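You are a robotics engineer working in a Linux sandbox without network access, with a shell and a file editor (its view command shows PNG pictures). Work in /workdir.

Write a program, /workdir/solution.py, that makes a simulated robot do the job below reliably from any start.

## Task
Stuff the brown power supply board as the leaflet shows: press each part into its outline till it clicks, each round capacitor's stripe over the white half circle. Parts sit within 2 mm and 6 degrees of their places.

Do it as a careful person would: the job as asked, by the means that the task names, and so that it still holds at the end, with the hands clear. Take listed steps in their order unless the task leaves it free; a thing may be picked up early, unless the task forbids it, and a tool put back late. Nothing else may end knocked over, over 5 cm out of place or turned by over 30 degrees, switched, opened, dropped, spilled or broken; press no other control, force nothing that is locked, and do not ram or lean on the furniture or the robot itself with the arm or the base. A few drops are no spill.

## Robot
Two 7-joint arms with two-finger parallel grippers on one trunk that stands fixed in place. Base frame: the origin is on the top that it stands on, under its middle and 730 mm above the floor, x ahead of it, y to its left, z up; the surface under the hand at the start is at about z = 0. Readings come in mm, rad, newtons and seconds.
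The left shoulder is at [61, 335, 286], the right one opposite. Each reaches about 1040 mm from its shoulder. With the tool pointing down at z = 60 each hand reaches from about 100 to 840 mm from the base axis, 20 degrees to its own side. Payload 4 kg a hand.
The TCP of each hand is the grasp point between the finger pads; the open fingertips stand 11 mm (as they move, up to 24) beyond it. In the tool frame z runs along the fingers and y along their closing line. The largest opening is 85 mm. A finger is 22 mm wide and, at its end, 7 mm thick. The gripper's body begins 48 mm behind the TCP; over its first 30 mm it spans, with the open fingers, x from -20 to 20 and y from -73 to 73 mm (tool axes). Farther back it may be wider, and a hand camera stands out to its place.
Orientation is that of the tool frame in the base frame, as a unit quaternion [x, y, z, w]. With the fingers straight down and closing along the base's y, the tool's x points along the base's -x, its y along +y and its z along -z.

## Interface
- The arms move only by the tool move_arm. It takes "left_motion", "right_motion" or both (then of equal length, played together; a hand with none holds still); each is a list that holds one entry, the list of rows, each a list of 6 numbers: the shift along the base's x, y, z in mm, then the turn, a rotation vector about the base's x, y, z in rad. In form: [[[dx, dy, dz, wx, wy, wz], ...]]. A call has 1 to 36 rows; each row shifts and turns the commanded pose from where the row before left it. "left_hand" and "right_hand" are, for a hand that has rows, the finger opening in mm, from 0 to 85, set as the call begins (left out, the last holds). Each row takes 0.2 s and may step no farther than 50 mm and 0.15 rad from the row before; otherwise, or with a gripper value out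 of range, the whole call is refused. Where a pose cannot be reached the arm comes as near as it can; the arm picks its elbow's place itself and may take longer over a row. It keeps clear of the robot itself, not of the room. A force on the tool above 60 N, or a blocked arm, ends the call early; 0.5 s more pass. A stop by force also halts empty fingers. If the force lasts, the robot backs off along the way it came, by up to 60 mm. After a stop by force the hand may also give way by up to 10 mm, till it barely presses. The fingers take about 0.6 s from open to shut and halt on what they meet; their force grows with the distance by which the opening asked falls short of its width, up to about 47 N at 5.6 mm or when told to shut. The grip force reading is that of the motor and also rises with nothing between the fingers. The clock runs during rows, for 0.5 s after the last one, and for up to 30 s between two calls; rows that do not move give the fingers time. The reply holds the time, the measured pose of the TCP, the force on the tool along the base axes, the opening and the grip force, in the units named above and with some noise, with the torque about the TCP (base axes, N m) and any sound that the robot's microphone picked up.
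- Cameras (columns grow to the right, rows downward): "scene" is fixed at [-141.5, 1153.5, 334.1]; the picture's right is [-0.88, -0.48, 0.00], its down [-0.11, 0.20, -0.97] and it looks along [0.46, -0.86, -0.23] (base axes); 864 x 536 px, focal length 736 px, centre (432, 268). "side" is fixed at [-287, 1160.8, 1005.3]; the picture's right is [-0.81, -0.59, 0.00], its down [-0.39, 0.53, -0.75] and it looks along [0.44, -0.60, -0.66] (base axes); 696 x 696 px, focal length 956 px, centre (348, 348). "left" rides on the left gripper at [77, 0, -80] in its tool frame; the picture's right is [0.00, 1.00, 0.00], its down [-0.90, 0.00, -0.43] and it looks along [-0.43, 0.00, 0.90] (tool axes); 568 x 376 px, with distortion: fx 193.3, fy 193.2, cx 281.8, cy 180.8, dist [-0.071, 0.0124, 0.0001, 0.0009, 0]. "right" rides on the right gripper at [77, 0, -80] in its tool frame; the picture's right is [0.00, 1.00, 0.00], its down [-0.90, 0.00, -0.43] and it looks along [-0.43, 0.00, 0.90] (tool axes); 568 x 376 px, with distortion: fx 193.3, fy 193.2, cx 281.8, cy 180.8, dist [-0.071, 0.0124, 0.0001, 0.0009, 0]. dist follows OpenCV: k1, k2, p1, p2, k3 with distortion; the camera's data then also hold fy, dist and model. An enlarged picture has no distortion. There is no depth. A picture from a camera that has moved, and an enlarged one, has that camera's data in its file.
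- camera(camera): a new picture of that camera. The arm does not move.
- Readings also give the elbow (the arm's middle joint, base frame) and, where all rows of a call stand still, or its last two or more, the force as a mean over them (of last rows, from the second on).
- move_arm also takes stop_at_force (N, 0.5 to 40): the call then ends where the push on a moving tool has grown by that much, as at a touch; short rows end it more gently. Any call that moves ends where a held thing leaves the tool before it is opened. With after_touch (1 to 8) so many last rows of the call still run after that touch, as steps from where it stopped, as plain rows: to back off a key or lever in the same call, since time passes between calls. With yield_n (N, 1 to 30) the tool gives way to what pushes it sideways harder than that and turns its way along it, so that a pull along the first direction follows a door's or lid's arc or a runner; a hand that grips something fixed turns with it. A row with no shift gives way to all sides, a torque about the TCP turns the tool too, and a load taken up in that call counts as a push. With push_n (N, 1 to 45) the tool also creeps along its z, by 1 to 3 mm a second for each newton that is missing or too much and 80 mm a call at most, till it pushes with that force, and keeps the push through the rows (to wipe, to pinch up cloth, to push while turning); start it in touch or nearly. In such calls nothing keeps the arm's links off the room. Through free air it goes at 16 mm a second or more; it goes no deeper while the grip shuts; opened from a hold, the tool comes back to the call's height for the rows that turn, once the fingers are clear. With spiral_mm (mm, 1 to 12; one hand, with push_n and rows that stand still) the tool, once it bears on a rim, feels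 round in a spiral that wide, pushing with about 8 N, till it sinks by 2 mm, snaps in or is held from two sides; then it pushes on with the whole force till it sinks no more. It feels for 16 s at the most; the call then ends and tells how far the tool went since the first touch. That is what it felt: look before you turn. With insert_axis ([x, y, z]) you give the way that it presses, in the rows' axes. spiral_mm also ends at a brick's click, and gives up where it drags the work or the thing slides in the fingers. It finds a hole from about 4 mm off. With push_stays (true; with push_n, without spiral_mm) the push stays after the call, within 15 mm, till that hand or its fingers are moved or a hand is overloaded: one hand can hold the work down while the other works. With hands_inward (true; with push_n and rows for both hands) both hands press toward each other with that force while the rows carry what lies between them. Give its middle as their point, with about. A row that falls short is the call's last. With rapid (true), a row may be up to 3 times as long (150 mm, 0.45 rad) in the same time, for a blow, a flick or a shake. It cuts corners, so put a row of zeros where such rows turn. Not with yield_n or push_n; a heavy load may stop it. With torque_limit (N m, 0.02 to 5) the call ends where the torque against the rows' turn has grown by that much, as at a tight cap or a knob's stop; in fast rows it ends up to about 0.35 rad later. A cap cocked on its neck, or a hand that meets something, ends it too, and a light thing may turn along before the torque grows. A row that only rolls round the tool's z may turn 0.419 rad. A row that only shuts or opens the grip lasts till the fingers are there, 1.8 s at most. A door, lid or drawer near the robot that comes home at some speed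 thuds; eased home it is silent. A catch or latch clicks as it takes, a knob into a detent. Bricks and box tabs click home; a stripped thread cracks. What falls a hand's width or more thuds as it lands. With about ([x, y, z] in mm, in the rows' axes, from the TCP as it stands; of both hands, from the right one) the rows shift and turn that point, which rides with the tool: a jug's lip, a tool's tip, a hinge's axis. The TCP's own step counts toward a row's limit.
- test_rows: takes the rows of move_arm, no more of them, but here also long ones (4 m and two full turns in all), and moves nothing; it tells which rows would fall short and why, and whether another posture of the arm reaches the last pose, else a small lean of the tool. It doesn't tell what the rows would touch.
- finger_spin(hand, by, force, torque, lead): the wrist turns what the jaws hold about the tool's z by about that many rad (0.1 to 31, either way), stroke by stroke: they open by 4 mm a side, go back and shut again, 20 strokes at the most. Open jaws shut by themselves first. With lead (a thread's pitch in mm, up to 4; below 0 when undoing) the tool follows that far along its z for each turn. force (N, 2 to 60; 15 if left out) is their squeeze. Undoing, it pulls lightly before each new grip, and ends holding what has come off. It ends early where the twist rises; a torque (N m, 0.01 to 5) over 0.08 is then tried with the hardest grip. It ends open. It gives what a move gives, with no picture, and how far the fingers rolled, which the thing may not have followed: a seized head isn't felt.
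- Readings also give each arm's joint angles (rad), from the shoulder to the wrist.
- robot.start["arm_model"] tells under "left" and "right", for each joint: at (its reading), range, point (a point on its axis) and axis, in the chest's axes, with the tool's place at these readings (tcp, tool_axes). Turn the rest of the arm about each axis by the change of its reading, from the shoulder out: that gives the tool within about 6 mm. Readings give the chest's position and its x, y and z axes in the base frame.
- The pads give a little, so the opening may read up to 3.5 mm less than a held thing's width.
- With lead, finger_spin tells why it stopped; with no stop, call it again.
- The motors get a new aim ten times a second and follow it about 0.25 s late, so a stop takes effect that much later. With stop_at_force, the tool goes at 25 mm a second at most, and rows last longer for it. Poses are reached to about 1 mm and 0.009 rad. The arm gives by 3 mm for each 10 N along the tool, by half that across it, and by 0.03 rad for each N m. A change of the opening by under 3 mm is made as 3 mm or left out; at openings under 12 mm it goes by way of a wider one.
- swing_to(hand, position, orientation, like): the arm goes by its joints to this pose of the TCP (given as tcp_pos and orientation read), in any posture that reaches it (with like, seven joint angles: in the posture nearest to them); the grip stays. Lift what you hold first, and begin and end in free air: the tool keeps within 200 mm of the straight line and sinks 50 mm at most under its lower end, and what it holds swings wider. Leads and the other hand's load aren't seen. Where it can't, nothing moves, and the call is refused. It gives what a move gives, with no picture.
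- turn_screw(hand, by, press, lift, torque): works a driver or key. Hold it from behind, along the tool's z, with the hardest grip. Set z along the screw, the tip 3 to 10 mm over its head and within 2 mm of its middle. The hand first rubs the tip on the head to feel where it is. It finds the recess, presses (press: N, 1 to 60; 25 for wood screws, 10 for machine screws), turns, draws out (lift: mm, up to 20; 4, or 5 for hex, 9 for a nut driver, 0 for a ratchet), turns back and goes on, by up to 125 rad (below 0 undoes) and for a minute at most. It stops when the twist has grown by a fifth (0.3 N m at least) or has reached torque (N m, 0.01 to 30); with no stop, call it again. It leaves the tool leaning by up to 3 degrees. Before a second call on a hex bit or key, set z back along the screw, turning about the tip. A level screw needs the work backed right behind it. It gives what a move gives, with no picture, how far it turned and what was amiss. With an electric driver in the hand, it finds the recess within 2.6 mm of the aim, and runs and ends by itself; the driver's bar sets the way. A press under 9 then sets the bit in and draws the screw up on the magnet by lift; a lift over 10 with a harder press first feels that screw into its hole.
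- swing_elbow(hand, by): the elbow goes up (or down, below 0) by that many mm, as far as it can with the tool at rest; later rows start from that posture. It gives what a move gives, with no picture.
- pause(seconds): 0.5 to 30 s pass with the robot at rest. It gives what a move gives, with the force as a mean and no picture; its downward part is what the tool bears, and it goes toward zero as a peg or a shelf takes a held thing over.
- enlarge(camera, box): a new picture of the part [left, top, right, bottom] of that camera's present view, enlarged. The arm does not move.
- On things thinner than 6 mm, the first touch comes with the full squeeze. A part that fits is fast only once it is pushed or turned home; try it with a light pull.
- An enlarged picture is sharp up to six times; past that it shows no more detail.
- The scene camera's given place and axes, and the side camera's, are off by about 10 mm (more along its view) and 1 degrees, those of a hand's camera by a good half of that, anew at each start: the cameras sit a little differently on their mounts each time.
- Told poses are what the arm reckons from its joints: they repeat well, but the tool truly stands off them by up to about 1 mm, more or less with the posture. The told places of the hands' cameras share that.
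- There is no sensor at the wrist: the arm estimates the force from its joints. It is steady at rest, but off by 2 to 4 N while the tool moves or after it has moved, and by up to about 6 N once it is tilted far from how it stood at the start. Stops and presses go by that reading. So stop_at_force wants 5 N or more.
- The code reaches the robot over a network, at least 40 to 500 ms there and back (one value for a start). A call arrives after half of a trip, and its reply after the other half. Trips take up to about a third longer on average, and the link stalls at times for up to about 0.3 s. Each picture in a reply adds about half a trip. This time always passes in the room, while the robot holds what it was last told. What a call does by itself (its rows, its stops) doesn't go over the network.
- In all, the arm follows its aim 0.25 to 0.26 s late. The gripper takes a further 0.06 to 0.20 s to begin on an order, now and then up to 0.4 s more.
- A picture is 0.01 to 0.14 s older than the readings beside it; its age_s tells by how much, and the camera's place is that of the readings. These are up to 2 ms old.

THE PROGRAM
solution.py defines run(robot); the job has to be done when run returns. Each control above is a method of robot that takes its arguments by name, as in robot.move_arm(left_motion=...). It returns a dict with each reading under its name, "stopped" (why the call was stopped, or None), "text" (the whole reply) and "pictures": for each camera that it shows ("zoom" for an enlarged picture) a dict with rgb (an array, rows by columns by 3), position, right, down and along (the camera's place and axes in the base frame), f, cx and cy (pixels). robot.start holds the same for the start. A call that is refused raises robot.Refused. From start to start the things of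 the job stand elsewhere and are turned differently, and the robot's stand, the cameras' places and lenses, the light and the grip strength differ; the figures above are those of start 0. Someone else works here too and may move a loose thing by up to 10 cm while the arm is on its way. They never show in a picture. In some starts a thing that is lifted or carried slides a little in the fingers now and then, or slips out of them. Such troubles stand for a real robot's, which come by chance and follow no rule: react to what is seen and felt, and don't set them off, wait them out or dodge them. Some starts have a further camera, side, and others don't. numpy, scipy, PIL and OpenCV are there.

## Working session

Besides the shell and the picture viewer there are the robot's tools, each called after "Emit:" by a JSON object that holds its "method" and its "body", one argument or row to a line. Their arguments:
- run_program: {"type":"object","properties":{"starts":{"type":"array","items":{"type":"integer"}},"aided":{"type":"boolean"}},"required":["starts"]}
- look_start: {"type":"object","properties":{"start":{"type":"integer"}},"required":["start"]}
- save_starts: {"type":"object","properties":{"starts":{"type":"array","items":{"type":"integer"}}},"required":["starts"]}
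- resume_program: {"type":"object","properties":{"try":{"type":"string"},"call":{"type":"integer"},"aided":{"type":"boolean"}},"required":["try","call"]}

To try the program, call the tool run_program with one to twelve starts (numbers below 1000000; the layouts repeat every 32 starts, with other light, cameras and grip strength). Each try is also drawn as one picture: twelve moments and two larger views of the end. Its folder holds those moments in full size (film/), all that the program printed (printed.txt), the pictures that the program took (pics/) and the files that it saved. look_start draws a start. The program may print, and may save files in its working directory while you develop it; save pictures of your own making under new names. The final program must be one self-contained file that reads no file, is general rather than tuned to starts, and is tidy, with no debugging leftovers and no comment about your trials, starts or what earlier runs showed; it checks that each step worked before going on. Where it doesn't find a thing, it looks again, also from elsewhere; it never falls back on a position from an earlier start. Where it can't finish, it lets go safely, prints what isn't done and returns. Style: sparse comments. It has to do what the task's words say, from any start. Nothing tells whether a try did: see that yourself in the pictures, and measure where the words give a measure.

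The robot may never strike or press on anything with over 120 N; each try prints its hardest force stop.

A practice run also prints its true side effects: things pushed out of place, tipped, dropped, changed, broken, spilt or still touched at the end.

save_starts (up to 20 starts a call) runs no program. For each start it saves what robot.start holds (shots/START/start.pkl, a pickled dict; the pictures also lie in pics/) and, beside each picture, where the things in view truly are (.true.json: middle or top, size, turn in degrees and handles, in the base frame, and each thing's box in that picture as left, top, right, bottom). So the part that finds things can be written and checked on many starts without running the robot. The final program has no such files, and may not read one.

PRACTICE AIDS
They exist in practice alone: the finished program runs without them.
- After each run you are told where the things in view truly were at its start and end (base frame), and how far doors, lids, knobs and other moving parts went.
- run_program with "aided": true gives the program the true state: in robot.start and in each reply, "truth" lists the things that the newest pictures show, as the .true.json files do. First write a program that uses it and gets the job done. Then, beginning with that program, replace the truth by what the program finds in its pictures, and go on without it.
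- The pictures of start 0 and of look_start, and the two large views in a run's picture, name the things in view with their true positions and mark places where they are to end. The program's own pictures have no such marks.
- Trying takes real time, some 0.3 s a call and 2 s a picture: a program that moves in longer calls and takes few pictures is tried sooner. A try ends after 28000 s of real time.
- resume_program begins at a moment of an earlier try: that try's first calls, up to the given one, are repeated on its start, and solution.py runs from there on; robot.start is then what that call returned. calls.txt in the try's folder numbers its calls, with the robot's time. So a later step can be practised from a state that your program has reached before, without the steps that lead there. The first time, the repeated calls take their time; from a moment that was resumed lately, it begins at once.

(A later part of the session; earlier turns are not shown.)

```bash
cd /workdir && cat src/c_*.py
```

```text
# The parts. Each stands on the origin of its own frame as it does on the board, pins down, stripe toward -y.

PIN, STRIPE = 4.0, 38
# Per colour: hue in degrees and its tolerance, range of saturation, range of brightness.
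COLOURS = {
    'red': (4, 7, 0.5, 2.5, 20, 255), 'yellow': (52, 6, 0.55, 3, 40, 255), 'blue': (225, 19, 0.35, 2.5, 25, 255),
    'green': (142, 14, 0.25, 2, 20, 255), 'teal': (181, 12, 0.28, 2, 25, 255), 'copper': (27, 8, 0.6, 2.5, 0, 120),
    'brown': (22, 9, 0.25, 0.8, 10, 100), 'cream': (51, 12, 0.14, 0.33, 55, 255), 'white': (0, 999, 0, 0.13, 85, 255),
    'dark': (0, 999, 0, 0.16, 0, 75), 'metal': (0, 999, 0, 0.12, 45, 255), 'pink': (350, 14, 0.17, 0.5, 60, 255),
    'ivory': (48, 16, 0.12, 0.38, 55, 255), 'chalk': (0, 999, 0, 0.15, 85, 255), 'mirror': (15, 28, 0, 0.8, 45, 255),
    'any': (0, 999, 0, 9, 0, 255)}
# In the shade of the fingers, pale and glossy things take on the tint of what is around.
SHADED = {**COLOURS, 'ivory': (45, 45, 0.05, 0.7, 30, 255), 'chalk': (0, 999, 0, 0.4, 35, 255), 'metal': (0, 999, 0, 0.3, 30, 255),
          'dark': (15, 28, 0, 0.55, 0, 80), 'white': (0, 999, 0, 0.25, 75, 255), 'mirror': (15, 35, 0, 1.1, 25, 255),
          'green': (125, 45, 0.08, 2, 10, 255), 'cream': (45, 25, 0.1, 0.6, 50, 255), 'copper': (24, 12, 0.35, 2.5, 0, 170),
          'teal': (178, 22, 0.14, 2, 15, 255), 'brown': (18, 18, 0.15, 1.1, 10, 110)}
NAMES = list(COLOURS)
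CUBE = frame(Rot.create_group('O').as_matrix().round())


def spans(*ranges):
    return [(-r, r) if np.isscalar(r) else r for r in ranges]


def thinned(points, weights, count):
    return points[np.searchsorted(np.cumsum(weights), (np.arange(count) + 0.5) * weights.sum() / count)]


def box(x, y, z, radius=0):
    corners = grid(*[(low + radius, high - radius) for low, high in spans(x, y, z)])
    if not radius:
        return corners
    ball = unit(grid(*[(0, 1, 2)] * 3)[1:])
    ball = np.unique(ball.round(6), axis=0)
    return np.vstack([c + radius * ball * s for c, s in zip(corners, grid(*[(-1, 1)] * 3))])


def lathe(profile, angles=np.arange(0, 360, 15), at=(0, 0)):
    a = np.radians(angles)
    return np.vstack([np.c_[at[0] + r * np.sin(a), at[1] - r * np.cos(a), np.full(len(a), z)] for r, z in profile])


def bevelled(x, y, z, bevel):
    return np.vstack([box(x, y, (z[0], z[1] - bevel)), box(x - bevel, y, z)])


class Piece:
    """A convex piece of one colour, with points on its faces and along its edges."""

    def __init__(self, colour, corners, weight=1.0):
        self.colour, self.weight, self.corners = NAMES.index(colour), weight, corners
        hull = ConvexHull(corners)
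        self.planes = np.unique(hull.equations.round(4) + 0.0, axis=0)
        normals, triangles = hull.equations[:, :3], corners[hull.simplices]
        area = norm(np.cross(*(triangles[:, 1:] - triangles[:, :1]).transpose(1, 0, 2)), axis=1) / 2
        count = int(np.clip(area.sum() / 3, 12, 500))
        picks = np.searchsorted(np.cumsum(area), (np.arange(count) + 0.5) * area.sum() / count)
        P = (triangles[picks] * RANDOM.dirichlet([1, 1, 1], count)[..., None]).sum(1)
        self.faces = np.c_[P, normals[picks], np.tile([area.sum() / count, self.colour], (count, 1))]
        i, k = np.nonzero(hull.neighbors > np.arange(len(area))[:, None])
        j = hull.neighbors[i, k]
        i, j, k = (v[(normals[i] * normals[j]).sum(1) < 0.9999] for v in (i, j, k))
        a, b = triangles[i, (k + 1) % 3], triangles[i, (k + 2) % 3]
        length = norm(b - a, axis=1)
        counts = np.where(length > 0.3, np.ceil(length / max(1.3 / weight, length.max() / 40)), 0).astype(int)
        e = np.repeat(np.arange(len(a)), counts)
        share = np.concatenate([(np.arange(n) + 0.5) / n for n in counts])
        self.edges = np.c_[a[e] + share[:, None] * (b - a)[e], unit(b - a)[e], normals[i][e], normals[j][e],
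                           weight * length[e] / counts[e], np.full(len(e), self.colour)]

    def depth(self, P):
        return -(P @ self.planes[:, :3].T + self.planes[:, 3]).max(-1)

    def span(self, P, way, skin=0):
        """Where lines through some points enter and leave the piece."""
        room, rate = -(P @ self.planes[:, :3].T + self.planes[:, 3] + skin), self.planes[:, :3] @ way + 1e-7
        return (room[:, rate < 0] / rate[rate < 0]).max(1), (room[:, rate > 0] / rate[rate > 0]).min(1)

    def hides(self, P, toward):
        enter, leave = self.span(P, toward, 0.12)
        return leave > np.maximum(enter, 0.05)


class Shape:
    """A rigid thing made of convex pieces."""

    def __init__(self, pieces):
        self.pieces, self.aspects, self.sketches = [Piece(*p) for p in pieces], {}, {}
        faces, edges = (np.vstack([getattr(p, key) for p in self.pieces]) for key in ('faces', 'edges'))
        buried = [np.max([p.depth(P[:, :3]) for p in self.pieces], 0) > 0.1 for P in (faces, edges)]
        self.faces, edges = faces[~buried[0]], edges[~buried[1]]
        angle = np.radians(np.arange(15, 360, 30))[:, None, None]
        ring = edges[:, :3] + 0.25 * (np.cos(angle) * edges[:, 6:9] + np.sin(angle) * np.cross(edges[:, 3:6], edges[:, 6:9]))
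        filled = np.any([(p.depth(ring) > 0) & (edges[:, 13] == p.colour) for p in self.pieces], 0).sum(0)
        sharp = (edges[:, 6:9] * edges[:, 9:12]).sum(1) < 0.75
        self.edges = edges[~(sharp & (filled == 6)) & (filled < 11)]
        corners = np.vstack([p.corners for p in self.pieces])
        self.hull = corners[ConvexHull(corners).vertices]
        self.middle = (corners.min(0) * [1, 1, 0] + corners.max(0)) / 2
        self.reach = norm(self.hull - self.middle, axis=1).max()

    def aspect(self, toward, fineness):
        """What shows from a direction: face points (place, area, colour) and edge points (place, way, outward, length, colour)."""
        key = tuple(np.round(unit(toward) * fineness))
        if key not in self.aspects:
            if len(self.aspects) > 150:
                self.aspects.clear()
            d, faces, edges = unit(key), self.faces, self.edges
            faces = faces[faces[:, 3:6] @ d > 0.15]
            one, two = edges[:, 6:9] @ d, edges[:, 9:12] @ d
            rim, sharp = one * two <= 0, (edges[:, 6:9] * edges[:, 9:12]).sum(1) < 0.75
            length = edges[:, 12] * norm(np.cross(edges[:, 3:6], d), axis=1) * np.where(rim, 1, 0.5)
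            edges = np.c_[edges[:, :6], edges[:, 6:9] + edges[:, 9:12], length, edges[:, 13]]
            edges = edges[(rim | sharp) & (np.maximum(one, two) > 0) & (np.abs(edges[:, 3:6] @ d) < 0.9)]
            faces = np.c_[faces[:, :3], faces[:, 6] * (faces[:, 3:6] @ d), faces[:, 7]]
            P = np.vstack([faces[:, :3], edges[:, :3]])
            shown = ~np.any([p.hides(P, d) for p in self.pieces], 0)
            self.aspects[key] = faces[shown[:len(faces)]].astype('f4'), edges[shown[len(faces):]].astype('f4')
        return self.aspects[key]

    def sketch(self, towards):
        """A few evenly spread points of the aspects from many directions."""
        keys, index = np.unique(np.round(unit(towards) * 3), axis=0, return_inverse=True)
        for key in set(map(tuple, keys)) - set(self.sketches):
            faces, edges = self.aspect(key, 3)
            self.sketches[key] = thinned(faces, faces[:, 3], 30), thinned(edges, edges[:, 9], 50)
        return (np.array([self.sketches[tuple(key)][i] for key in keys])[index] for i in (0, 1))


def header(colour, x):
    return [(colour, box(x, 5, (0, 2.2))), (colour, box(x - 0.5, 4.5, (2.2, 2.8)), 0.01), (colour, box(x, 5, (2.8, 12))),
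            ('any', box(x - 0.9, 4.1, (12, 12.15)), 0.5)]


def can(colour, stripe, r, height):
    lip, disc, vent, top = r + 0.15, 0.72 * r, 0.58 * r, (height + 0.25, height + 0.3)
    band = [(lip, 0.7), (lip, height - 0.7), (lip - 0.7, height + 0.1), (disc, height + 0.1)]
    return [(colour, lathe([(r - 0.7, 0), (r, 0.7), (r, height - 0.7), (r - 0.7, height)])),
            (stripe, lathe(band, np.linspace(-1, 1, 5) * (STRIPE + 18 / r))), ('metal', lathe([(disc, height), (disc, top[0])]), 0.6),
            ('any', box(vent, 0.25, top), 1.2), ('any', box(0.25, vent, top), 1.2)]


def transformer(tape, base, core, band, coil, flange, label, bevel, radius):
    top = core[2][1]
    return [('dark', box(*base)), ('dark', bevelled(core[0] - 0.15, core[1], (core[2][0], top - 0.15), bevel)),
            (tape, bevelled(core[0], band, core[2], bevel)), (tape, box(*coil, radius)), ('dark', box(*flange)),
            ('white', box(label, band, (top, top + 0.15)))]


def choke():
    def drum(r, x0, x1):
        return lathe([(r, x0), (r, x1)])[:, [2, 1, 0]] + 12 * Z
    return [('dark', box(11, 9, (0, 2.5))), ('dark', box(12.5, 3, (19.5, 23.5))),
            ('dark', box((9.4, 12.5), 3, (2.5, 19.5))), ('dark', box((-12.5, -9.4), 3, (2.5, 19.5))),
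            ('copper', drum(8.6, -8.3, 8.3)), ('dark', drum(9, -0.6, 0.6)),
            ('dark', drum(9, 8.3, 9.4)), ('dark', drum(9, -9.4, -8.3))]


def heat_sink():
    fins = [('mirror', box((a, a + 1.4), (2, 9), (0, 32)), 0.5) for a in np.linspace(-20, 18.6, 8)]
    screw = ('any', box(3, (-6, -1.5), (15, 21)), 0.01)
    return [('mirror', box(20, (-1.5, 2), (0, 32))), ('dark', box(5, (-6, -1.5), (3, 15))), screw] + fins


class Kind(Shape):
    """A kind of part, with the score of a usual right fit, the block that it fills and the ways that it can rest."""

    def __init__(self, name, usual, pins, pieces):
        weight = 1.6 + len(pieces) / 4
        legs = [('any', lathe([(0.5, 0), (0.5, 0.8 - PIN), (0.2, -PIN)], np.arange(0, 360, 30), p), weight) for p in pins]
        super().__init__(pieces + legs)
        self.name, self.usual, self.pins, self.round = name, usual, np.array(pins, float), 'round' in name
        body = np.vstack([p[1] for p in pieces])
        self.low, self.high = body.min(0), body.max(0)
        self.size = self.high - self.low
        self.block = Solid(*zip(self.low, self.high), radius=self.size[0] / 2 * self.round)
        self.solids = [self.block, Solid(*zip(self.pins.min(0) - 0.5, self.pins.max(0) + 0.5), (-PIN, 0))]
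        self.keyed = self.round or sorted(map(tuple, self.pins)) != sorted(map(tuple, -self.pins))
        if self.round:
            rolls = [90, -90, 0, 180, 45, -45, 135, -135]
        else:
            rolls = [0, 180, 90, -90] if self.keyed else [0, 90]
        rests = np.array([turn(X, 90) @ turn(Z, r) for r in rolls] + [turn(X, 180)] + [np.eye(4)] * (len(pins) > 2))
        self.rests = np.array([self.rested(T, (0, 0, 0)) for T in rests])
        # Poses that look much the same.
        twins = [T for T in CUBE if np.abs(np.abs(T[:3, :3]) @ self.size / self.size - 1).max() < 0.25]
        if self.round:
            twins = [T @ turn(Z, a) for T in (np.eye(4), turn(X, 180)) for a in range(0, 360, 30)]
        self.twins = shift(*self.middle) @ np.array(twins) @ shift(*-self.middle)

    def differ(self, A, B):
        """Whether two poses differ in more than what the part's symmetry allows."""
        a, b = (apply(T, np.c_[self.pins, np.zeros(len(self.pins))]) for T in (A, B))
        return norm(a - b if self.keyed else np.minimum(abs(a - b), abs(a - b[::-1])), axis=1).max() > 2.5

    def rested(self, T, place):
        """A pose turned like T with the middle over a place and the lowest point on it."""
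        return shift(*(place - np.r_[apply(T, self.middle)[:2], apply(T, self.hull)[:, 2].min()])) @ T


def make_kinds():
    return {
        'relay': Kind('blue relay', 0.58, [(-7, 0), (6, 6), (6, -6)], [('blue', box(9.38, 7.88, (0.1, 15.9)))]),
        'long': Kind('long cream header', 0.72, [(12, 0), (-12, 0)], header('ivory', 15)),
        'short': Kind('short white header', 0.6, [(4, 0), (-4, 0)], header('chalk', 7)),
        'red': Kind('red dipped capacitor', 0.66, [(8.75, 0), (-8.75, 0)], [('red', box(11.4, 5.7, (0.2, 19.5), 3.8))]),
        'yellow': Kind('yellow block capacitor', 0.65, [(11.25, 0), (-11.25, 0)], [('yellow', box(13, 6, (0, 20)))]),
        'green': Kind('green round capacitor', 0.51, [(0, 3.75), (0, -3.75)], can('green', 'cream', 8, 26)),
        'black': Kind('black round capacitor', 0.58, [(0, 2.5), (0, -2.5)], can('dark', 'white', 6.25, 20)),
        'choke': Kind('copper line choke', 0.55, grid((6.5, -6.5), (5, -5)), choke()),
        'large': Kind('large yellow transformer', 0.38, [(7, 13), (-7, 13), (12, -13), (-12, -13)],
                      transformer('yellow', (15, 16, (0, 2.5)), (17.7, 5.5, (4.2, 30)), 4, (11.5, 14, (5, 22.3)),
                                  (12, 14.5, (22.3, 22.9)), (-11, 4), 1, 1.5)),
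        'teal': Kind('small teal transformer', 0.46, [(0, 7.5), (7, -7.5), (-7, -7.5)],
                     transformer('teal', (9, 10, (0, 3)), (10.5, 3.75, (4.2, 20)), 2.6, (7, 8.5, (4.5, 14)),
                                 (7.3, 9, (14, 14.6)), (-7.5, 2.5), 0.7, 2.5)),
        'brown': Kind('big brown round capacitor', 0.46, [(0, 5), (0, -5)], can('brown', 'white', 12.5, 40)),
        'sink': Kind('finned heat sink', 0.7, [(17, 0), (-17, 0), (0, -4)], heat_sink())}


KINDS = make_kinds()
# The leaflet's steps in their order: kind and place on the board.
SLOTS = [('relay', -104, 6), ('long', 97, -60), ('short', -108, 58),
         ('red', -102, -52), ('red', -18, -52), ('yellow', -72, 58), ('yellow', -66, 6),
         ('green', 68, 18), ('green', 103, 18), ('green', 103, -18), ('black', 68, -18), ('black', 55, -56),
         ('choke', -31, 56), ('choke', -26, 6), ('large', 23, 3), ('teal', 20, -52),
         ('brown', -60, -50), ('sink', 23, 58), ('sink', 86, 58)]
HOLES = np.array([(x + a, y + b, 0) for key, x, y in SLOTS for a, b in KINDS[key].pins])
NEEDED = {key: sum(slot[0] == key for slot in SLOTS) for key in KINDS}
for _k, _v in KINDS.items(): _v.label = _k


# Fitting shapes to pictures

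def hues(rgb, white):
    r, g, b = np.log(rgb / white + 8, dtype='f4').transpose(2, 0, 1)
    u, v = r - (g + b) / 2, 0.866 * (g - b)
    return np.degrees(np.arctan2(v, u)), np.hypot(u, v), rgb.mean(2, dtype='f4')


def likeness(colour, hue, saturation, brightness):
    mean, spread, low, high, dim, bright = colour
    miss = (np.maximum(np.abs((hue - mean + 180) % 360 - 180) - spread, 0) / 10) ** 2
    if not low:
        miss = np.minimum(miss, (np.maximum(saturation - 0.25, 0) / 0.04) ** 2)
    miss += (np.maximum(np.maximum(low - saturation, saturation - high), 0) / (0.04 + 0.2 * low)) ** 2
    miss += (np.maximum(np.maximum(dim - brightness, brightness - bright), 0) / 22) ** 2
    return np.exp(-miss)


def sample(image, uv, nearest=False):
    flat = uv.reshape(-1, uv.shape[-2], 2).astype('f4')
    out = cv2.remap(image, flat, None, cv2.INTER_NEAREST if nearest else cv2.INTER_LINEAR)
    return out.reshape(uv.shape[:-1] + image.shape[2:])


class Chip(View):
    """A cut-out of a picture, aimed at a point, at a given number of pixels per mm there."""

    def __init__(self, view, target, reach, scale, solids=(), palette=COLOURS):
        eye = view.pose[:3, 3]
        far = norm(target - eye)
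        self.scale = min(scale, 1.3 * view.f / far)
        half = int(reach * self.scale)
        super().__init__(None, self.scale * far, (half, half), aimed(target - eye, view.pose[:3, 1], eye))
        self.told, self.slack, self.palette = self.pose, view.slack, palette
        steps = np.arange(-half, half + 1) / self.f
        rays = grid(steps, steps, [1])[:, [1, 0, 2]].reshape(len(steps), -1, 3) @ self.pose[:3, :3].T
        uv = view.pixels(eye + rays).astype('f4')
        blur = 0.4 * view.f / self.f
        rgb = view.rgb.astype('f4')
        self.rgb = cv2.remap(cv2.GaussianBlur(rgb, (0, 0), blur) if blur > 0.45 else rgb, uv, None, cv2.INTER_LINEAR,
                             borderMode=cv2.BORDER_REPLICATE)
        few = np.linspace(0, 2 * half, 90).round().astype(int)
        depth, sight, rays = np.full((90, 90), 1e4), np.linspace(eye, target, 12), rays[few][:, few]
        for solid in view.solids + list(solids):
            if solid.distance(sight).min() < 1.5 * reach:
                depth = np.minimum(depth, solid.entry(eye, rays))
        self.depth = cv2.erode(cv2.resize(depth.astype('f4'), uv.shape[:2], interpolation=cv2.INTER_NEAREST_EXACT), np.ones((5, 5)))
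        self.depth[((uv < 3) | (uv > np.array(view.rgb.shape[1::-1]) - 4)).any(2)] = 0
        self.hues = hues(cv2.GaussianBlur(self.rgb, (0, 0), 0.8), view.white)
        self.colours, self.known = np.zeros((len(NAMES),) + self.depth.shape, 'f4'), set()
        log = cv2.GaussianBlur(np.log(self.rgb + 20), (0, 0), 0.7)
        gx, gy = (cv2.Sobel(log, -1, a, b, scale=1 / 8) for a, b in ((1, 0), (0, 1)))
        xx, yy, xy = ((a * b).mean(2) for a, b in ((gx, gx), (gy, gy), (gx, gy)))
        self.faint = max(0.018 ** 2, 6 * np.median((xx + yy)[self.depth > 0]) if self.depth.any() else 0)
        self.tensor = np.dstack([xx + yy, xx - yy, 2 * xy])

    def colour(self, index, uv):
        for i in set(np.unique(index)) - self.known:
            self.colours[i] = likeness(self.palette[NAMES[i]], *self.hues)
            self.known.add(i)
        uv = np.clip(uv + 0.5, 0, len(self.depth) - 1).astype(int)
        return self.colours[index, uv[..., 1], uv[..., 0]]

    def shows(self, P, uv):
        return sample(self.depth, uv, nearest=True) > (P - self.pose[:3, 3]) @ self.pose[:3, 2] - 2

    def aspect(self, shape, T, fineness):
        return shape.aspect((self.pose[:3, 3] - apply(T, shape.middle)) @ T[:3, :3], fineness)

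    def contours(self, shape, T, sigma):
        """Looks for edges across the shape's own: their points, pixel normals, weights, evidence and offsets in mm."""
        edges = self.aspect(shape, T, 9 if sigma < 0.6 else 4)[1]
        edges = edges[::1 + len(edges) // (500 if sigma < 0.6 else 160)]
        P = apply(T, edges[:, :3])
        uv, ahead, out = self.pixels(np.array([P, P + edges[:, 3:6] @ T[:3, :3].T, P + edges[:, 6:9] @ T[:3, :3].T]))
        n = unit((ahead - uv)[:, ::-1] * [1, -1])
        n *= np.where(((out - uv) * n).sum(1, keepdims=True) < 0, -1, 1)
        sigma = max(sigma, 0.8 / self.scale)
        steps = np.arange(-int(2.5 * sigma * self.scale + 1.5), int(2.5 * sigma * self.scale + 1.5) + 1)
        line = uv[:, None] + steps[:, None] * n[:, None]
        total, a, b = np.moveaxis(sample(self.tensor, line), 2, 0)
        across = np.sqrt(np.maximum(total + a * (n[:, :1] ** 2 - n[:, 1:] ** 2) + b * 2 * n[:, :1] * n[:, 1:], 0) / 2)
        strength = np.maximum(4 * across ** 2 - 3 * total, 0) / (total + self.faint)
        before, at, after = across[:, :-2], across[:, 1:-1], across[:, 2:]
        offset = (steps[1:-1] + vertex(before, at, after)) / self.scale
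        inside = self.colour(edges[:, 10:].astype(int), line[:, 1:-1] - max(1.5, 0.5 * self.scale) * n[:, None])
        evidence = ((at >= before) & (at > after)) * strength[:, 1:-1] * (0.35 + 0.65 * inside)
        evidence *= np.exp(-offset ** 2 / (2 * sigma ** 2))
        offset = (evidence ** 2 * offset).sum(1) / ((evidence ** 2).sum(1) + 1e-9)
        return P, n, edges[:, 9] / edges[:, 9].sum(), self.shows(P, uv), evidence.max(1), offset


def vertex(before, at, after):
    return np.clip(0.5 * (after - before) / np.maximum(2 * at - before - after, 1e-9), -1, 1)


def sweep(shape, chips, poses, shifts, blur):
    """Scores each pose under each shift roughly. Gives each pose with its best shift, and the score."""
    total = np.zeros((len(poses), len(shifts)))
    for chip in chips:
        chip.pose, size = chip.told, len(chip.depth)
        chip.colour(np.array([p.colour for p in shape.pieces]), np.zeros(2))
        lines = cv2.GaussianBlur(chip.tensor[..., 1:] / (chip.tensor[..., :1] + 2 * chip.faint), (0, 0), blur * chip.scale)
        lines = np.ascontiguousarray(np.moveaxis(lines, 2, 0)) * 2 * blur
        middle = apply(poses[0], shape.middle)
        moves = np.round(chip.pixels(middle + shifts) - chip.pixels(middle)).astype('i4')[:, None]
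        for first in range(0, len(poses), 100):
            some = poses[first:first + 100]
            faces, edges = shape.sketch((chip.pose[:3, 3] - middle) @ some[:, :3, :3])
            P, n = apply(some, np.hstack([faces[..., :3], edges[..., :3]])), faces.shape[1]
            uv = chip.pixels(P)
            a, b = unit(chip.pixels(apply(some, edges[..., :3] + edges[..., 3:6])) - uv[:, n:]).astype('f4').transpose(2, 0, 1)
            at = (np.round(uv) @ [1, size]).astype('i4')[:, None] + moves[..., 0] + size * moves[..., 1]
            shown = chip.depth.take(at, mode='clip') > ((P - chip.pose[:3, 3]) @ chip.pose[:3, 2] - 5).astype('f4')[:, None]
            colour = chip.colours.take(at[..., :n] + faces[:, None, :, 4].astype('i4') * size ** 2, mode='clip')
            cos, sin = (image.take(at[..., n:], mode='clip') * shown[..., n:] for image in lines)
            edge = cos @ (b * b - a * a)[..., None] - sin @ (2 * a * b)[..., None]
            total[first:first + 100] += ((colour - 0.5) * shown[..., :n]).mean(2) + edge[..., 0] / edges.shape[1]
    return frame(None, shifts[total.argmax(1)]) @ poses, total.max(1)


def distinct(shape, poses, scores, count, gap):
    """The best poses whose corners lie some way from those of any better one."""
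    corners = apply(poses, shape.middle + shape.reach * np.eye(3))
    free, chosen = np.ones(len(poses), bool), []
    while free.any() and len(chosen) < count:
        chosen.append(np.argmax(np.where(free, scores, -np.inf)))
        free &= norm(corners - corners[chosen[-1]], axis=2).max(1) > gap
    return poses[chosen]


def refine(shape, chips, T, sigmas, anchor=None, play=np.full(6, 50.0), axes=np.eye(3)):
    """Draws a pose to the edges in the pictures, and each camera by its slack.
    Play is how far it is expected to lie from an anchor, along and about some axes, in mm and degrees."""
    anchor, scale, count = T if anchor is None else anchor, np.r_[1, 1, 1, np.radians([5, 5, 5])], len(chips)
    spread = np.r_[play / np.r_[1, 1, 1, 5, 5, 5], np.repeat([c.slack for c in chips], 3)]
    for chip in chips:
        chip.pose = chip.told
    for sigma in sigmas:
        middle = apply(T, shape.middle)
        away = np.array([middle - apply(anchor, shape.middle), rotvec(T[:3, :3] @ anchor[:3, :3].T)]) @ axes
        away = np.r_[away.ravel() / scale, np.ravel([c.pose[:3, 3] - c.told[:3, 3] for c in chips])]
        stiffness = 0.005 * max(1, sigma / 0.3) ** 2 / spread ** 2
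        H, g = np.diag(stiffness + 0.002 * sigma), -stiffness * away
        for i, chip in enumerate(chips):
            P, n, weight, shown, evidence, offset = chip.contours(shape, T, sigma)
            rays = unit(P - chip.pose[:3, 3])
            n = n @ chip.pose[:3, :2].T
            n -= rays * (n * rays).sum(1, keepdims=True)
            J = np.c_[np.c_[n @ axes, np.cross(P - middle, n) @ axes] * scale, np.kron(np.arange(count) == i, -n)]
            weight = weight * shown * evidence
            H, g = H + (J.T * weight) @ J, g + J.T @ (weight * offset)
        step = np.linalg.solve(H, g)
        T = nudged(T, ((step[:6] * scale).reshape(2, 3) @ axes.T).ravel(), shape.middle)
        for chip, by in zip(chips, step[6:].reshape(-1, 3)):
            chip.pose = shift(*by) @ chip.pose
    return T


def judge(shape, chips, T, sigma=0.3):
    """How well edges and colours agree with a pose; about 1 for a right one in plain view."""
    rows = []
    for chip in chips:
        _, _, length, shown, evidence, _ = chip.contours(shape, T, sigma)
        faces = chip.aspect(shape, T, 9)[0]
        P = apply(T, faces[:, :3])
        uv = chip.pixels(P)
        area = faces[:, 3] / faces[:, 3].sum() * chip.shows(P, uv)
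        rows.append([length * shown @ evidence, length @ shown, area @ chip.colour(faces[:, 4].astype(int), uv), area.sum()])
    edge, length, colour, area = np.mean(rows, 0)
    return (edge - 0.2 * length + 0.5 * (colour - 0.6 * area)) / shape.usual / max(length, 0.6) ** 0.7


def read_top(chips, kind, T):
    """Turns a round capacitor's pose onto the cross of its vent, if a picture shows that.
    Also tells how plainly the stripe's ends show on the rim, up to about 1."""
    r, top = kind.high[0], T @ shift(z=kind.high[2])
    chip = min(chips, key=lambda c: c.pose[:3, 2] @ T[:3, 2])
    if chip.pose[:3, 2] @ T[:3, 2] > -0.35:
        return T, 0
    image = np.log(cv2.GaussianBlur(chip.rgb[..., 0], (0, 0), 0.7) + 8)

    def shade(tries, P):
        return sample(image, chip.pixels(apply(top @ frame(None, tries * [1, 1, 0]) @ turn(Z, tries[:, 2]), P)))

    cross = apply(turn(Z, [0, 90, 180, 270]), grid(np.linspace(0.14, 0.48, 4) * r, [-0.65, 0, 0.65], [0])).reshape(-1, 3)
    tries = grid(np.linspace(-1, 1, 9), np.linspace(-1, 1, 9), np.arange(-45, 45, 4))
    for step in (0.5, 0.2, 0.08, 0):
        lines = shade(tries, cross).reshape(len(tries), 4, -1, 3)
        arms = (np.minimum(lines[..., 0], lines[..., 2]) - lines[..., 1]).mean(2)
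        best, depth = tries[arms.sum(1).argmax()], np.sort(arms[arms.sum(1).argmax()])[1]
        tries = best + step * grid(*[range(-2, 3)] * 3) * [0.25, 0.25, 4]
    if depth < 0.1:
        return T, 0
    rim = lathe([(share * r, -0.15) for share in (0.77, 0.82, 0.87)], grid([-STRIPE, STRIPE], [-9, -6, 6, 9]).sum(1))
    ends = np.minimum(np.diff(shade(best[None], rim).reshape(3, 2, 2, 2).mean((0, 3)))[:, 0] * [1, -1], 0.5)
    return T @ turn(Z, best[2]), max(ends.min() + ends.mean(), 0)
```

```bash
cd /workdir && cat src/d_*.py src/e_*.py
```

```text
# The robot

MOUNT = aimed([-0.4305, 0, 0.9026], [-0.9026, 0, -0.4305], [77, 0, -80])
HAND_BALLS = np.array([(0, 0, 6, 24), (0, 22, -28, 28), (0, -22, -28, 28), (0, 42, -70, 33), (0, -42, -70, 33),
                       (0, 0, -115, 44), (81, 0, -98, 28), (-45, 0, -100, 27), (58, 24, -154, 32),
                       (58, -24, -154, 32)], float)
ARM_RADII = np.r_[np.full(7, 56), np.full(6, 48), np.full(4, 45)]
FRAME_SOLIDS = [Solid(46, 46, (0, 80), radius=46), Solid((-135, 68), 30, (76, 103)),
                Solid(17, 17, (0, 900), shift(-12, 0, 90) @ turn(Y, -14)),
                Solid(49, 49, (0, 230), shift(60, 330), 49), Solid(49, 49, (0, 230), shift(60, -330), 49)]
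KEEP_OFF = FRAME_SOLIDS + [FRAME_SOLIDS[2].moved(np.eye(4), 26)]
SWIVELS = np.array([0, 0.35, -0.35, 0.75, -0.75])


def fingertip(opening):
    return np.sqrt(57.5 ** 2 - (37 - (85.4 - opening) / 2) ** 2) - 33


def finger_solids(opening):
    tip, h = fingertip(opening), opening / 2
    return [Solid(x, (side * (h + near), side * (h + far)), (tip - top, tip - end))
            for x, near, far, top, end in [(11, 0, 7, 38, 0), (8, 7, 13.5, 40, 6), (14, 0, 33, 55, 38)]
            for side in (1, -1)]


def hand_solids(opening):
    return finger_solids(opening) + [
        Solid(19, opening / 2 + 41 - 0.1 * opening, (-55, fingertip(opening) - 55)),
        Solid(20, 62 + 0.14 * opening, (-100, -55)), Solid(39, 39, (-260, -100), radius=39),
        Solid((62, 100), 17, (-116, -81)), Solid((36, 72), 10, (-126, -103)),
        Solid((-57, -33), 18, (-121, -81)), Solid((35, 81), 46, (-169, -139))]


class Rig:
    """Moves the arms clear of the room and of each other, and takes pictures."""

    def __init__(self, robot):
        self.robot, self.state, self.heard = robot, robot.start, ''
        self.chain = {h: Chain(robot.start['arm_model'][h], robot.start['chest position']) for h in HANDS}
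        self.mount = {h: MOUNT for h in HANDS}
        self.lens = {h: robot.start['pictures'][h] for h in HANDS}
        self.white = {h: np.ones(3) for h in HANDS}
        self.room, self.load, self.focus = [], {h: None for h in HANDS}, np.array([350, 200, 0])
        self.rest = {h: self.chain[h].sign * [side * 0.75, 0.1, 0, 2.0, 0, 1.04, 0] for h, side in zip(HANDS, (1, -0.3))}

    def pose(self, hand):
        return frame(Rot.from_quat(self.state[hand + '_orientation']).as_matrix(), self.state[hand + '_tcp_pos'])

    def joints(self, hand):
        return np.array(self.state[hand + '_joint angles'])

    def force(self, hand):
        return np.array(self.state[hand + '_contact_force'])

    def opening(self, hand):
        return self.state[hand + '_grip_width']

    def call(self, name, **arguments):
        self.state = getattr(self.robot, name)(**arguments)
        trace(name, arguments, self.state)
        self.heard += ''.join(line for line in self.state['text'].lower().splitlines() if 'heard' in line)
        for hand in HANDS:
            if self.load[hand]:
                self.focus = self.pose(hand)[:3, 3]
            if self.opening(hand) < 4:
                self.load[hand] = None
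        return self.state['stopped']

    def holding(self, hand):
        """The part in a hand, in the tool's frame."""
        if self.load[hand] is None:
            raise Trouble('a part slipped out')
        return self.load[hand]

    def rows(self, hand, rows, opening=None, **options):
        if opening is not None:
            options[hand + '_hand'] = float(np.clip(opening, 0, 85))
        return self.call('move_arm', **{hand + '_motion': [np.asarray(rows, float).tolist()]}, **options)

    def step(self, hand, by, pace=40, rest=1, **options):
        by = np.r_[by, np.zeros(6 - len(by))]
        count = int(min(36 - rest, max(1, np.ceil(norm(by[:3]) / pace), np.ceil(norm(by[3:]) / 0.12))))
        return self.rows(hand, [by / count] * count + [np.zeros(6)] * rest, **options)

    def line(self, hand, goal, pace=40, rest=1, **options):
        now = self.pose(hand)
        by = np.r_[goal[:3, 3] - now[:3, 3], rotvec(goal[:3, :3] @ now[:3, :3].T)]
        return self.step(hand, by, pace, rest, **options)

    def fingers(self, hand, opening, rest=4):
        return self.rows(hand, np.zeros((rest, 6)), opening)

    def balls(self, hand, Q):
        T, P, _ = self.chain[hand].forward(Q)
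        links = [P[:, a, None] + np.linspace(0, 1, n, endpoint=last)[:, None] * (P[:, b] - P[:, a])[:, None]
                 for a, b, n, last in [(1, 3, 7, False), (3, 5, 6, False), (5, 6, 4, True)]]
        load = self.load[hand]
        balls = np.vstack([HAND_BALLS, HAND_BALLS[0] if load is None else np.r_[load.middle, load.kind.reach]])
        return np.concatenate(links + [apply(T, balls[:, :3])], 1), np.r_[ARM_RADII, balls[:, 3]]

    def solids(self, hand):
        P = self.chain[hand].forward(self.joints(hand))[1][0]
        links = [Solid(r, r, (-r, norm(P[b] - P[a]) + r), aimed(P[b] - P[a], X + 0.3 * Y, P[a])) for a, b, r in [(1, 3, 52), (3, 5, 46)]]
        return links + [s.moved(self.pose(hand)) for s in hand_solids(self.opening(hand))]

    def gaps(self, hand, Q, other=None, at_work=False):
        """How far each posture keeps from the room, the robot and the other arm, by default in its rest."""
        P, r = self.balls(hand, Q)
        count = len(ARM_RADII) if at_work else None
        gap = np.minimum((clearance(self.room + KEEP_OFF, P[:, 2:count], 120) - r[2:count]).min(1),
                         (clearance(FRAME_SOLIDS, P[:, 13:], 120) - r[13:]).min(1))
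        gap = np.minimum(gap, (norm(P[:, :5, None] - P[:, None, 13:], axis=3) - r[:5, None] - r[13:]).min((1, 2)))
        beside, radii = self.balls(OTHER[hand], self.rest[OTHER[hand]] if other is None else other)
        return np.minimum(gap, (norm(P[:, :, None] - beside[0], axis=3) - r[:, None] - radii).min((1, 2)) - 10)

    def postures(self, hand, goals, margin=12, other=None, travel=1.0):
        """The best posture for each goal, and its cost, which is infinite where there is none."""
        chain, goals = self.chain[hand], np.reshape(goals, (-1, 4, 4))
        Q = chain.guesses(goals, SWIVELS)
        cost = 2.5 * np.abs(SWIVELS).repeat(2) + np.tile([0, 2.5], len(SWIVELS))
        cost = cost + travel * np.abs(Q - self.joints(hand)).max(2)
        edge = np.minimum(Q - chain.low, chain.high - Q)
        cost = cost + 6 * np.maximum(0.35 - edge, 0).sum(2) + 4 * np.maximum(0.3 - np.abs(Q[..., 5]), 0)
        i, j = np.nonzero(edge.min(2) > 0.03)
        fine = np.zeros(cost.shape, bool)
        if len(i):
            Q[i, j], ok = chain.solve(goals[i], Q[i, j], rounds=7)
            fine[i, j] = ok & (self.gaps(hand, Q[i, j], other) > margin)
        cost[~fine] = np.inf
        return Q[np.arange(len(Q)), cost.argmin(1)], cost.min(1)

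    def follow(self, hand, q, goal):
        """The postures on a straight line of the tool from a posture to a goal, or None if it can't follow it."""
        chain = self.chain[hand]
        begin = chain.forward(q)[0][0]
        far, angle = apart(begin, goal)
        path = [q]
        for T in between(begin, goal, np.linspace(0, 1, int(max(far / 30, angle / 10)) + 2)[1:]):
            q, ok = chain.solve(T, path[-1], margin=0.04, rounds=8)
            if not ok[0]:
                return None
            path.append(q[0])

    def route(self, hand, goal, margin=22):
        chain, start, other = self.chain[hand], self.joints(hand), self.joints(OTHER[hand])
        ends = np.array([start, goal])
        slack = np.minimum(self.gaps(hand, ends, other) - 4, margin)

        def free(a, b):
            Q = np.linspace(a, b, int(np.abs(a - b).max() / 0.05) + 3)
            away = np.abs(Q[:, None] - ends).max(2)
            return (self.gaps(hand, Q, other) > np.minimum((slack + 40 * away).min(1), margin)).all()

        if free(start, goal):
            return [goal]
        seeds = np.repeat([start, goal, ends.mean(0)], 4, 0)
        raised = chain.forward(seeds)[0]
        raised[:, :3, 3] += np.tile([(0, 0, 50), (0, 0, 130), (-60, 0, 220), (60, 0, 220)], (3, 1))
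        nodes = np.vstack([ends, chain.solve(raised, seeds)[0]])
        for spread in (0, 0.3, 0.6):
            more = nodes[RANDOM.integers(len(nodes), size=int(spread * 80))]
            more = np.clip(more + RANDOM.normal(0, spread, more.shape), chain.low + 0.1, chain.high - 0.1)
            nodes = np.vstack([nodes, more])
            nodes = nodes[(np.arange(len(nodes)) < 2) | (self.gaps(hand, nodes, other) > slack.min())]
            length, checked = norm(nodes[:, None] - nodes, axis=2) + 0.5, set()
            for _ in range(120):
                total, before = dijkstra(length, indices=0, return_predecessors=True)
                if np.isinf(total[1]):
                    break
                way = [1]
                while way[0]:
                    way.insert(0, before[way[0]])
                for edge in zip(way, way[1:]):
                    if edge not in checked and not free(*nodes[list(edge)]):
                        length[edge] = 0
                        break
                    checked.add(edge)
                else:
                    return list(nodes[way[1:]])
        return None

    def swing(self, hand, goal, depth=0):
        chain, start = self.chain[hand], self.joints(hand)
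        path = chain.forward(np.linspace(start, goal, 15))[0]
        P = path[:, :3, 3]
        wide = P[[0, -1], 2].min() - P[:, 2].min() > 25 or norm(P - np.linspace(P[0], P[-1], 15), axis=1).max() > 130
        if not wide or depth > 2:
            try:
                return self.call('swing_to', hand=hand, position=P[-1].tolist(), like=goal.tolist(),
                                 orientation=Rot.from_matrix(path[-1, :3, :3]).as_quat().tolist())
            except self.robot.Refused as refusal:
                debug('refused', hand, start, goal, refusal)
                if depth > 1:
                    return next(filter(None, (self.line(hand, T, rest=0) for T in path[2::4])), None)
        return self.swing(hand, (start + goal) / 2, depth + 1) or self.swing(hand, goal, depth + 1)

    def park(self, hand):
        """Sends an arm to its rest, and first the other one if that is in its way."""
        for h in [hand] if self.route(hand, self.rest[hand]) else [OTHER[hand], hand]:
            self.travel(h, self.rest[h], shove=False)

    def travel(self, hand, q, shove=True):
        """Goes to a posture through free air. The other arm makes room if it is empty."""
        goal, other = self.chain[hand].forward(q)[0][0], OTHER[hand]
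        if np.abs(q - self.joints(hand)).max() < 0.02:
            return
        shove, Q = shove and self.load[other] is None, np.linspace(self.joints(hand), q, 12)[2:]
        blocked = shove and (self.gaps(hand, Q, self.joints(other)) < np.minimum(self.gaps(hand, Q), 45) - 1).any()
        way = None if blocked else self.route(hand, q)
        if way is None and shove:
            self.park(other)
            way = self.route(hand, q)
        if way is None:
            debug('noway', hand, self.joints(hand).tolist(), q.round(3).tolist(), self.joints(other).tolist(), [self.load[h] is not None for h in HANDS])
            raise Trouble(f'the {hand} arm finds no free way')
        for posture in way:
            stopped = self.swing(hand, posture)
            if stopped:
                raise Trouble(f'the {hand} arm was stopped: {stopped}')
        far, angle = apart(self.pose(hand), goal)
        if far > 8 or angle > 3:
            raise Trouble(f'the {hand} arm fell short')

    def reach(self, hand, goals, extra=0):
        """Goes to the cheapest of some poses, and tells which."""
        Q, cost = self.postures(hand, goals)
        cost = cost + extra
        best = np.argmin(cost)
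        if np.isinf(cost[best]):
            raise Trouble(f'the {hand} arm does not reach there')
        self.travel(hand, Q[best])
        return best

    def viewpoints(self, hand, target, sights, distance, rolls=range(0, 360, 30)):
        """Tool poses from which the hand's camera looks at a point along given lines of sight."""
        sights = unit(np.reshape(sights, (-1, 3)))
        cameras = aimed(sights, X + 0.3 * Y, target - distance * sights)
        return (cameras[:, None] @ turn(Z, np.array(rolls)) @ turn(X, -14) @ inv(self.mount[hand])).reshape(-1, 4, 4)

    def picture(self, hand, box=None):
        reply = self.robot.camera(camera=hand) if box is None else self.robot.enlarge(camera=hand, box=box)
        data = reply['pictures'][hand if box is None else 'zoom']
        axes = Rot.from_matrix(np.stack([data['right'], data['down'], data['along']], 1)).as_matrix()
        tool = frame(axes @ MOUNT[:3, :3].T, self.pose(hand)[:3, 3])
        view = View(data['rgb'], data['f'], (data['cx'], data['cy']), tool @ self.mount[hand], data.get('dist'))
        view.hand, view.tool, view.white = hand, tool, self.white[hand]
        view.solids = self.solids(hand) + self.solids(OTHER[hand]) + FRAME_SOLIDS
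        record(view, reply)
        return view

    def close_ups(self, hand, P, zoom=6):
        """Enlarged pictures that together cover some points."""
        lens = self.lens[hand]
        wide = View(lens['rgb'], lens['f'], (lens['cx'], lens['cy']), self.pose(hand) @ self.mount[hand], lens.get('dist'))
        size = np.array(wide.rgb.shape[1::-1])
        pixels, half = np.clip(wide.pixels(P), 0, size), size / zoom / 2
        spans = []
        for low, high, h, limit in zip(pixels.min(0), pixels.max(0), half, size):
            count = int(np.ceil((high - low - 0.15 * h) / (1.85 * h)))
            middles = np.linspace(low + h, high - h, count) if count > 1 else [(low + high) / 2]
            spans.append(np.clip(middles, h, limit - h))
        return [self.picture(hand, [int(round(v)) for v in (*(m - half), *(m + half))]) for m in grid(*spans)]

    def glance(self, hand, place, reach):
        far = norm(place - apply(self.pose(hand), self.mount[hand][:3, 3]))
        return self.close_ups(hand, place[None], zoom=min(6, 0.85 * far / (reach + 10)))[0]


# The board, and the cameras' mounts as measured on its holes

BOARD_SIZE, BOARD_TOP = np.array([250, 170]), 30.3


def slant(bearings, tilts):
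    """Directions that lean from straight down, in degrees."""
    a, b = np.radians(grid(np.atleast_1d(bearings), np.atleast_1d(tilts))).T
    return np.stack([np.cos(a) * np.sin(b), np.sin(a) * np.sin(b), -np.cos(b)], 1)


def board_outline(view):
    xs, ys = np.arange(50, 700, 2.0), np.arange(-500, 900, 2.0)
    image, seen = view.flat(shift(z=BOARD_TOP), xs, ys)
    r, g, b = np.log(image + 8.0).transpose(2, 0, 1)
    mask = (seen & (r - g > 0.08) & (r - g < 0.65) & (g - b > 0.28)).astype('u1')
    mask = cv2.morphologyEx(mask, cv2.MORPH_CLOSE, np.ones((3, 3)))
    mask = cv2.drawContours(mask, cv2.findContours(mask, cv2.RETR_EXTERNAL, cv2.CHAIN_APPROX_SIMPLE)[0], -1, 1, -1)
    mask = cv2.morphologyEx(mask, cv2.MORPH_OPEN, cv2.getStructuringElement(cv2.MORPH_ELLIPSE, (29, 29)))
    for contour in cv2.findContours(mask, cv2.RETR_EXTERNAL, cv2.CHAIN_APPROX_SIMPLE)[0]:
        corners = cv2.boxPoints(cv2.minAreaRect(contour))[:, ::-1] * 2 + [xs[0], ys[0]]
        long, short = sorted(np.diff(corners[:3], axis=0), key=norm, reverse=True)
        if np.allclose([norm(long), norm(short)], BOARD_SIZE, rtol=0.13) and 4 * cv2.contourArea(contour) > 0.7 * BOARD_SIZE.prod():
            return aimed(Z, np.r_[short * np.sign(short[0]), 0], np.r_[corners.mean(0), BOARD_TOP])
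    return None


def dark_holes(view, board, step=0.25, half=8):
    """Where the picture shows dark dots in light rings, on the board's plane."""
    xs, ys = np.arange(-160, 160, step), np.arange(-120, 120, step)
    image, seen = view.flat(board, xs, ys)
    blue = image[..., 2].astype('f4')
    radius = norm(np.mgrid[-half:half + 1, -half:half + 1], axis=0) * step
    disc = radius < 1.8
    pattern = cv2.GaussianBlur((radius > 1.15).astype('f4'), (0, 0), 1.2)
    pattern, disc = (pattern - pattern[disc].mean()) * disc, (disc / disc.sum()).astype('f4')
    spread = np.sqrt(np.maximum(cv2.filter2D(blue ** 2, -1, disc) - cv2.filter2D(blue, -1, disc) ** 2, 0) + 20)
    match = cv2.filter2D(blue, -1, pattern / norm(pattern)) / spread * np.sqrt(disc.max())
    match *= cv2.erode(seen.astype('u1'), np.ones((21, 21)), borderValue=0)
    i, j = np.nonzero((match == cv2.dilate(match, np.ones((11, 11)))) & (match > 0.68))
    fine = [vertex(match[i - a, j - b], match[i, j], match[i + a, j + b]) for a, b in ((1, 0), (0, 1))]
    return np.c_[xs[i] + fine[0] * step, ys[j] + fine[1] * step]


def match_holes(view, board):
    """Pairs the board's holes with pixels."""
    dots = dark_holes(view, board)
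    best, guesses = (np.zeros((0, 3)), np.zeros((0, 2))), []
    if len(dots) < 8:
        return best
    for scale in np.arange(0.86, 1.15, 0.02):
        scaled = (dots - dots.mean(0)) * scale + dots.mean(0)
        shifts = (HOLES[:, None, :2] - scaled).reshape(-1, 2)
        shifts = shifts[norm(shifts, axis=1) < 45]
        votes = (norm(shifts[:, None] - shifts, axis=2) < 2.2).sum(1)
        guesses += [(votes[i], scaled + shifts[i]) for i in np.argsort(-votes)[:2]]
    for _, moved in sorted(guesses, key=lambda g: -g[0])[:6]:
        for tolerance in (2.4, 2.2, 1.8, 1.2, 0.8):
            gap = norm(moved[:, None] - HOLES[:, :2], axis=2)
            near, close = gap.argmin(1), gap.min(1) < tolerance
            if close.sum() < 8:
                break
            A = np.c_[dots, np.ones(len(dots))]
            moved = A @ np.linalg.lstsq(A[close], HOLES[near[close], :2], rcond=None)[0]
        if close.sum() >= max(8, len(best[0]) + 1):
            best = HOLES[near[close]], view.pixels(apply(board, np.c_[dots, np.zeros(len(dots))][close]))
    return best


def adjust(stations, board):
    """The mounts of the cameras and the pose of the board that best explain the holes seen."""
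    scale = np.r_[np.ones(3), np.full(3, 0.01)]
    start = frame(board[:3, :3], np.r_[board[:2, 3], BOARD_TOP])
    prior = np.r_[[12, 12, 12, 1.5, 1.5, 1.5] * 2, 30, 30, 0.4, 0.1, 0.1, 10, [0.3, 0.3, 0.3, 0.05, 0.05, 0.05] * len(stations)]

    def unpack(v):
        v = v.reshape(-1, 6) * scale
        return {h: nudged(MOUNT, v[i]) for i, h in enumerate(HANDS)}, nudged(start, v[2]), v[3:]

    def errors(v):
        mounts, board, offsets = unpack(v)
        out = [v / prior]
        for station, offset in zip(stations, offsets):
            for view, holes, pixels in station:
                view.pose = nudged(view.tool, offset) @ mounts[view.hand]
                miss = (view.pixels(apply(board, holes)) - pixels).ravel() / 0.35
                out.append(miss / (1 + miss ** 2 / 4) ** 0.25)
        return np.concatenate(out)

    result = least_squares(errors, np.zeros(len(prior)), max_nfev=12)
    debug('adjust', [sum(len(s[1]) for s in st) for st in stations], 'rms', np.sqrt(np.mean(result.fun[len(prior):] ** 2)) * 0.35, result.x[:18], np.abs(result.x[18:]).reshape(-1, 6).max(0))
    return unpack(result.x)[:2]


def find_board(rig):
    for hand, x, y in [('left', 340, 350), ('left', 340, 520), ('left', 340, 180), ('right', 340, 0), ('right', 340, -200)]:
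        rig.fingers(hand, 85, rest=1)
        rig.reach(hand, rig.viewpoints(hand, np.array([x, y, 0]), -Z, 430))
        board = board_outline(rig.picture(hand))
        if board is not None:
            return board
    raise Trouble('the board was not found')


def calibrate(rig, board):
    stations = []
    for hand in HANDS:
        rig.fingers(hand, 85, rest=1)
        patch = apply(board, grid([-115 if hand == 'left' else -30, 110], [-62, 62], [0]))
        poses = rig.viewpoints(hand, patch.mean(0), np.r_[[-Z], slant(range(0, 360, 45), [25, 42])], 260)
        poses = poses[poses[:, 2, 3] > 150]
        used, good = [], 0
        while good < 3:
            if len(used) > 7:
                raise Trouble(f'the {hand} camera does not make out the holes of the board')
            novelty = [np.minimum(norm(rotvec(poses[:, :3, :3] @ T[:3, :3].T), axis=1), 1.5)
                       + 2 * np.minimum(norm(poses[:, :3, 2] - T[:3, 2], axis=1), 0.6) for T in used]
            used.append(poses[rig.reach(hand, poses, -4 * np.min(novelty, 0) if used else 0)])
            rig.call('pause', seconds=0.5)
            views = rig.close_ups(hand, patch, zoom=4)
            if not stations:
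                board = max((board, board @ turn(Z, 180)), key=lambda B: sum(len(match_holes(v, B)[0]) for v in views))
            station = [(v, *match_holes(v, board)) for v in views]
            if sum(len(s[1]) for s in station) >= 14:
                stations.append([s for s in station if len(s[1])])
                good += 1
                if good != 2:
                    rig.mount, board = adjust(stations, board)
    return board
```

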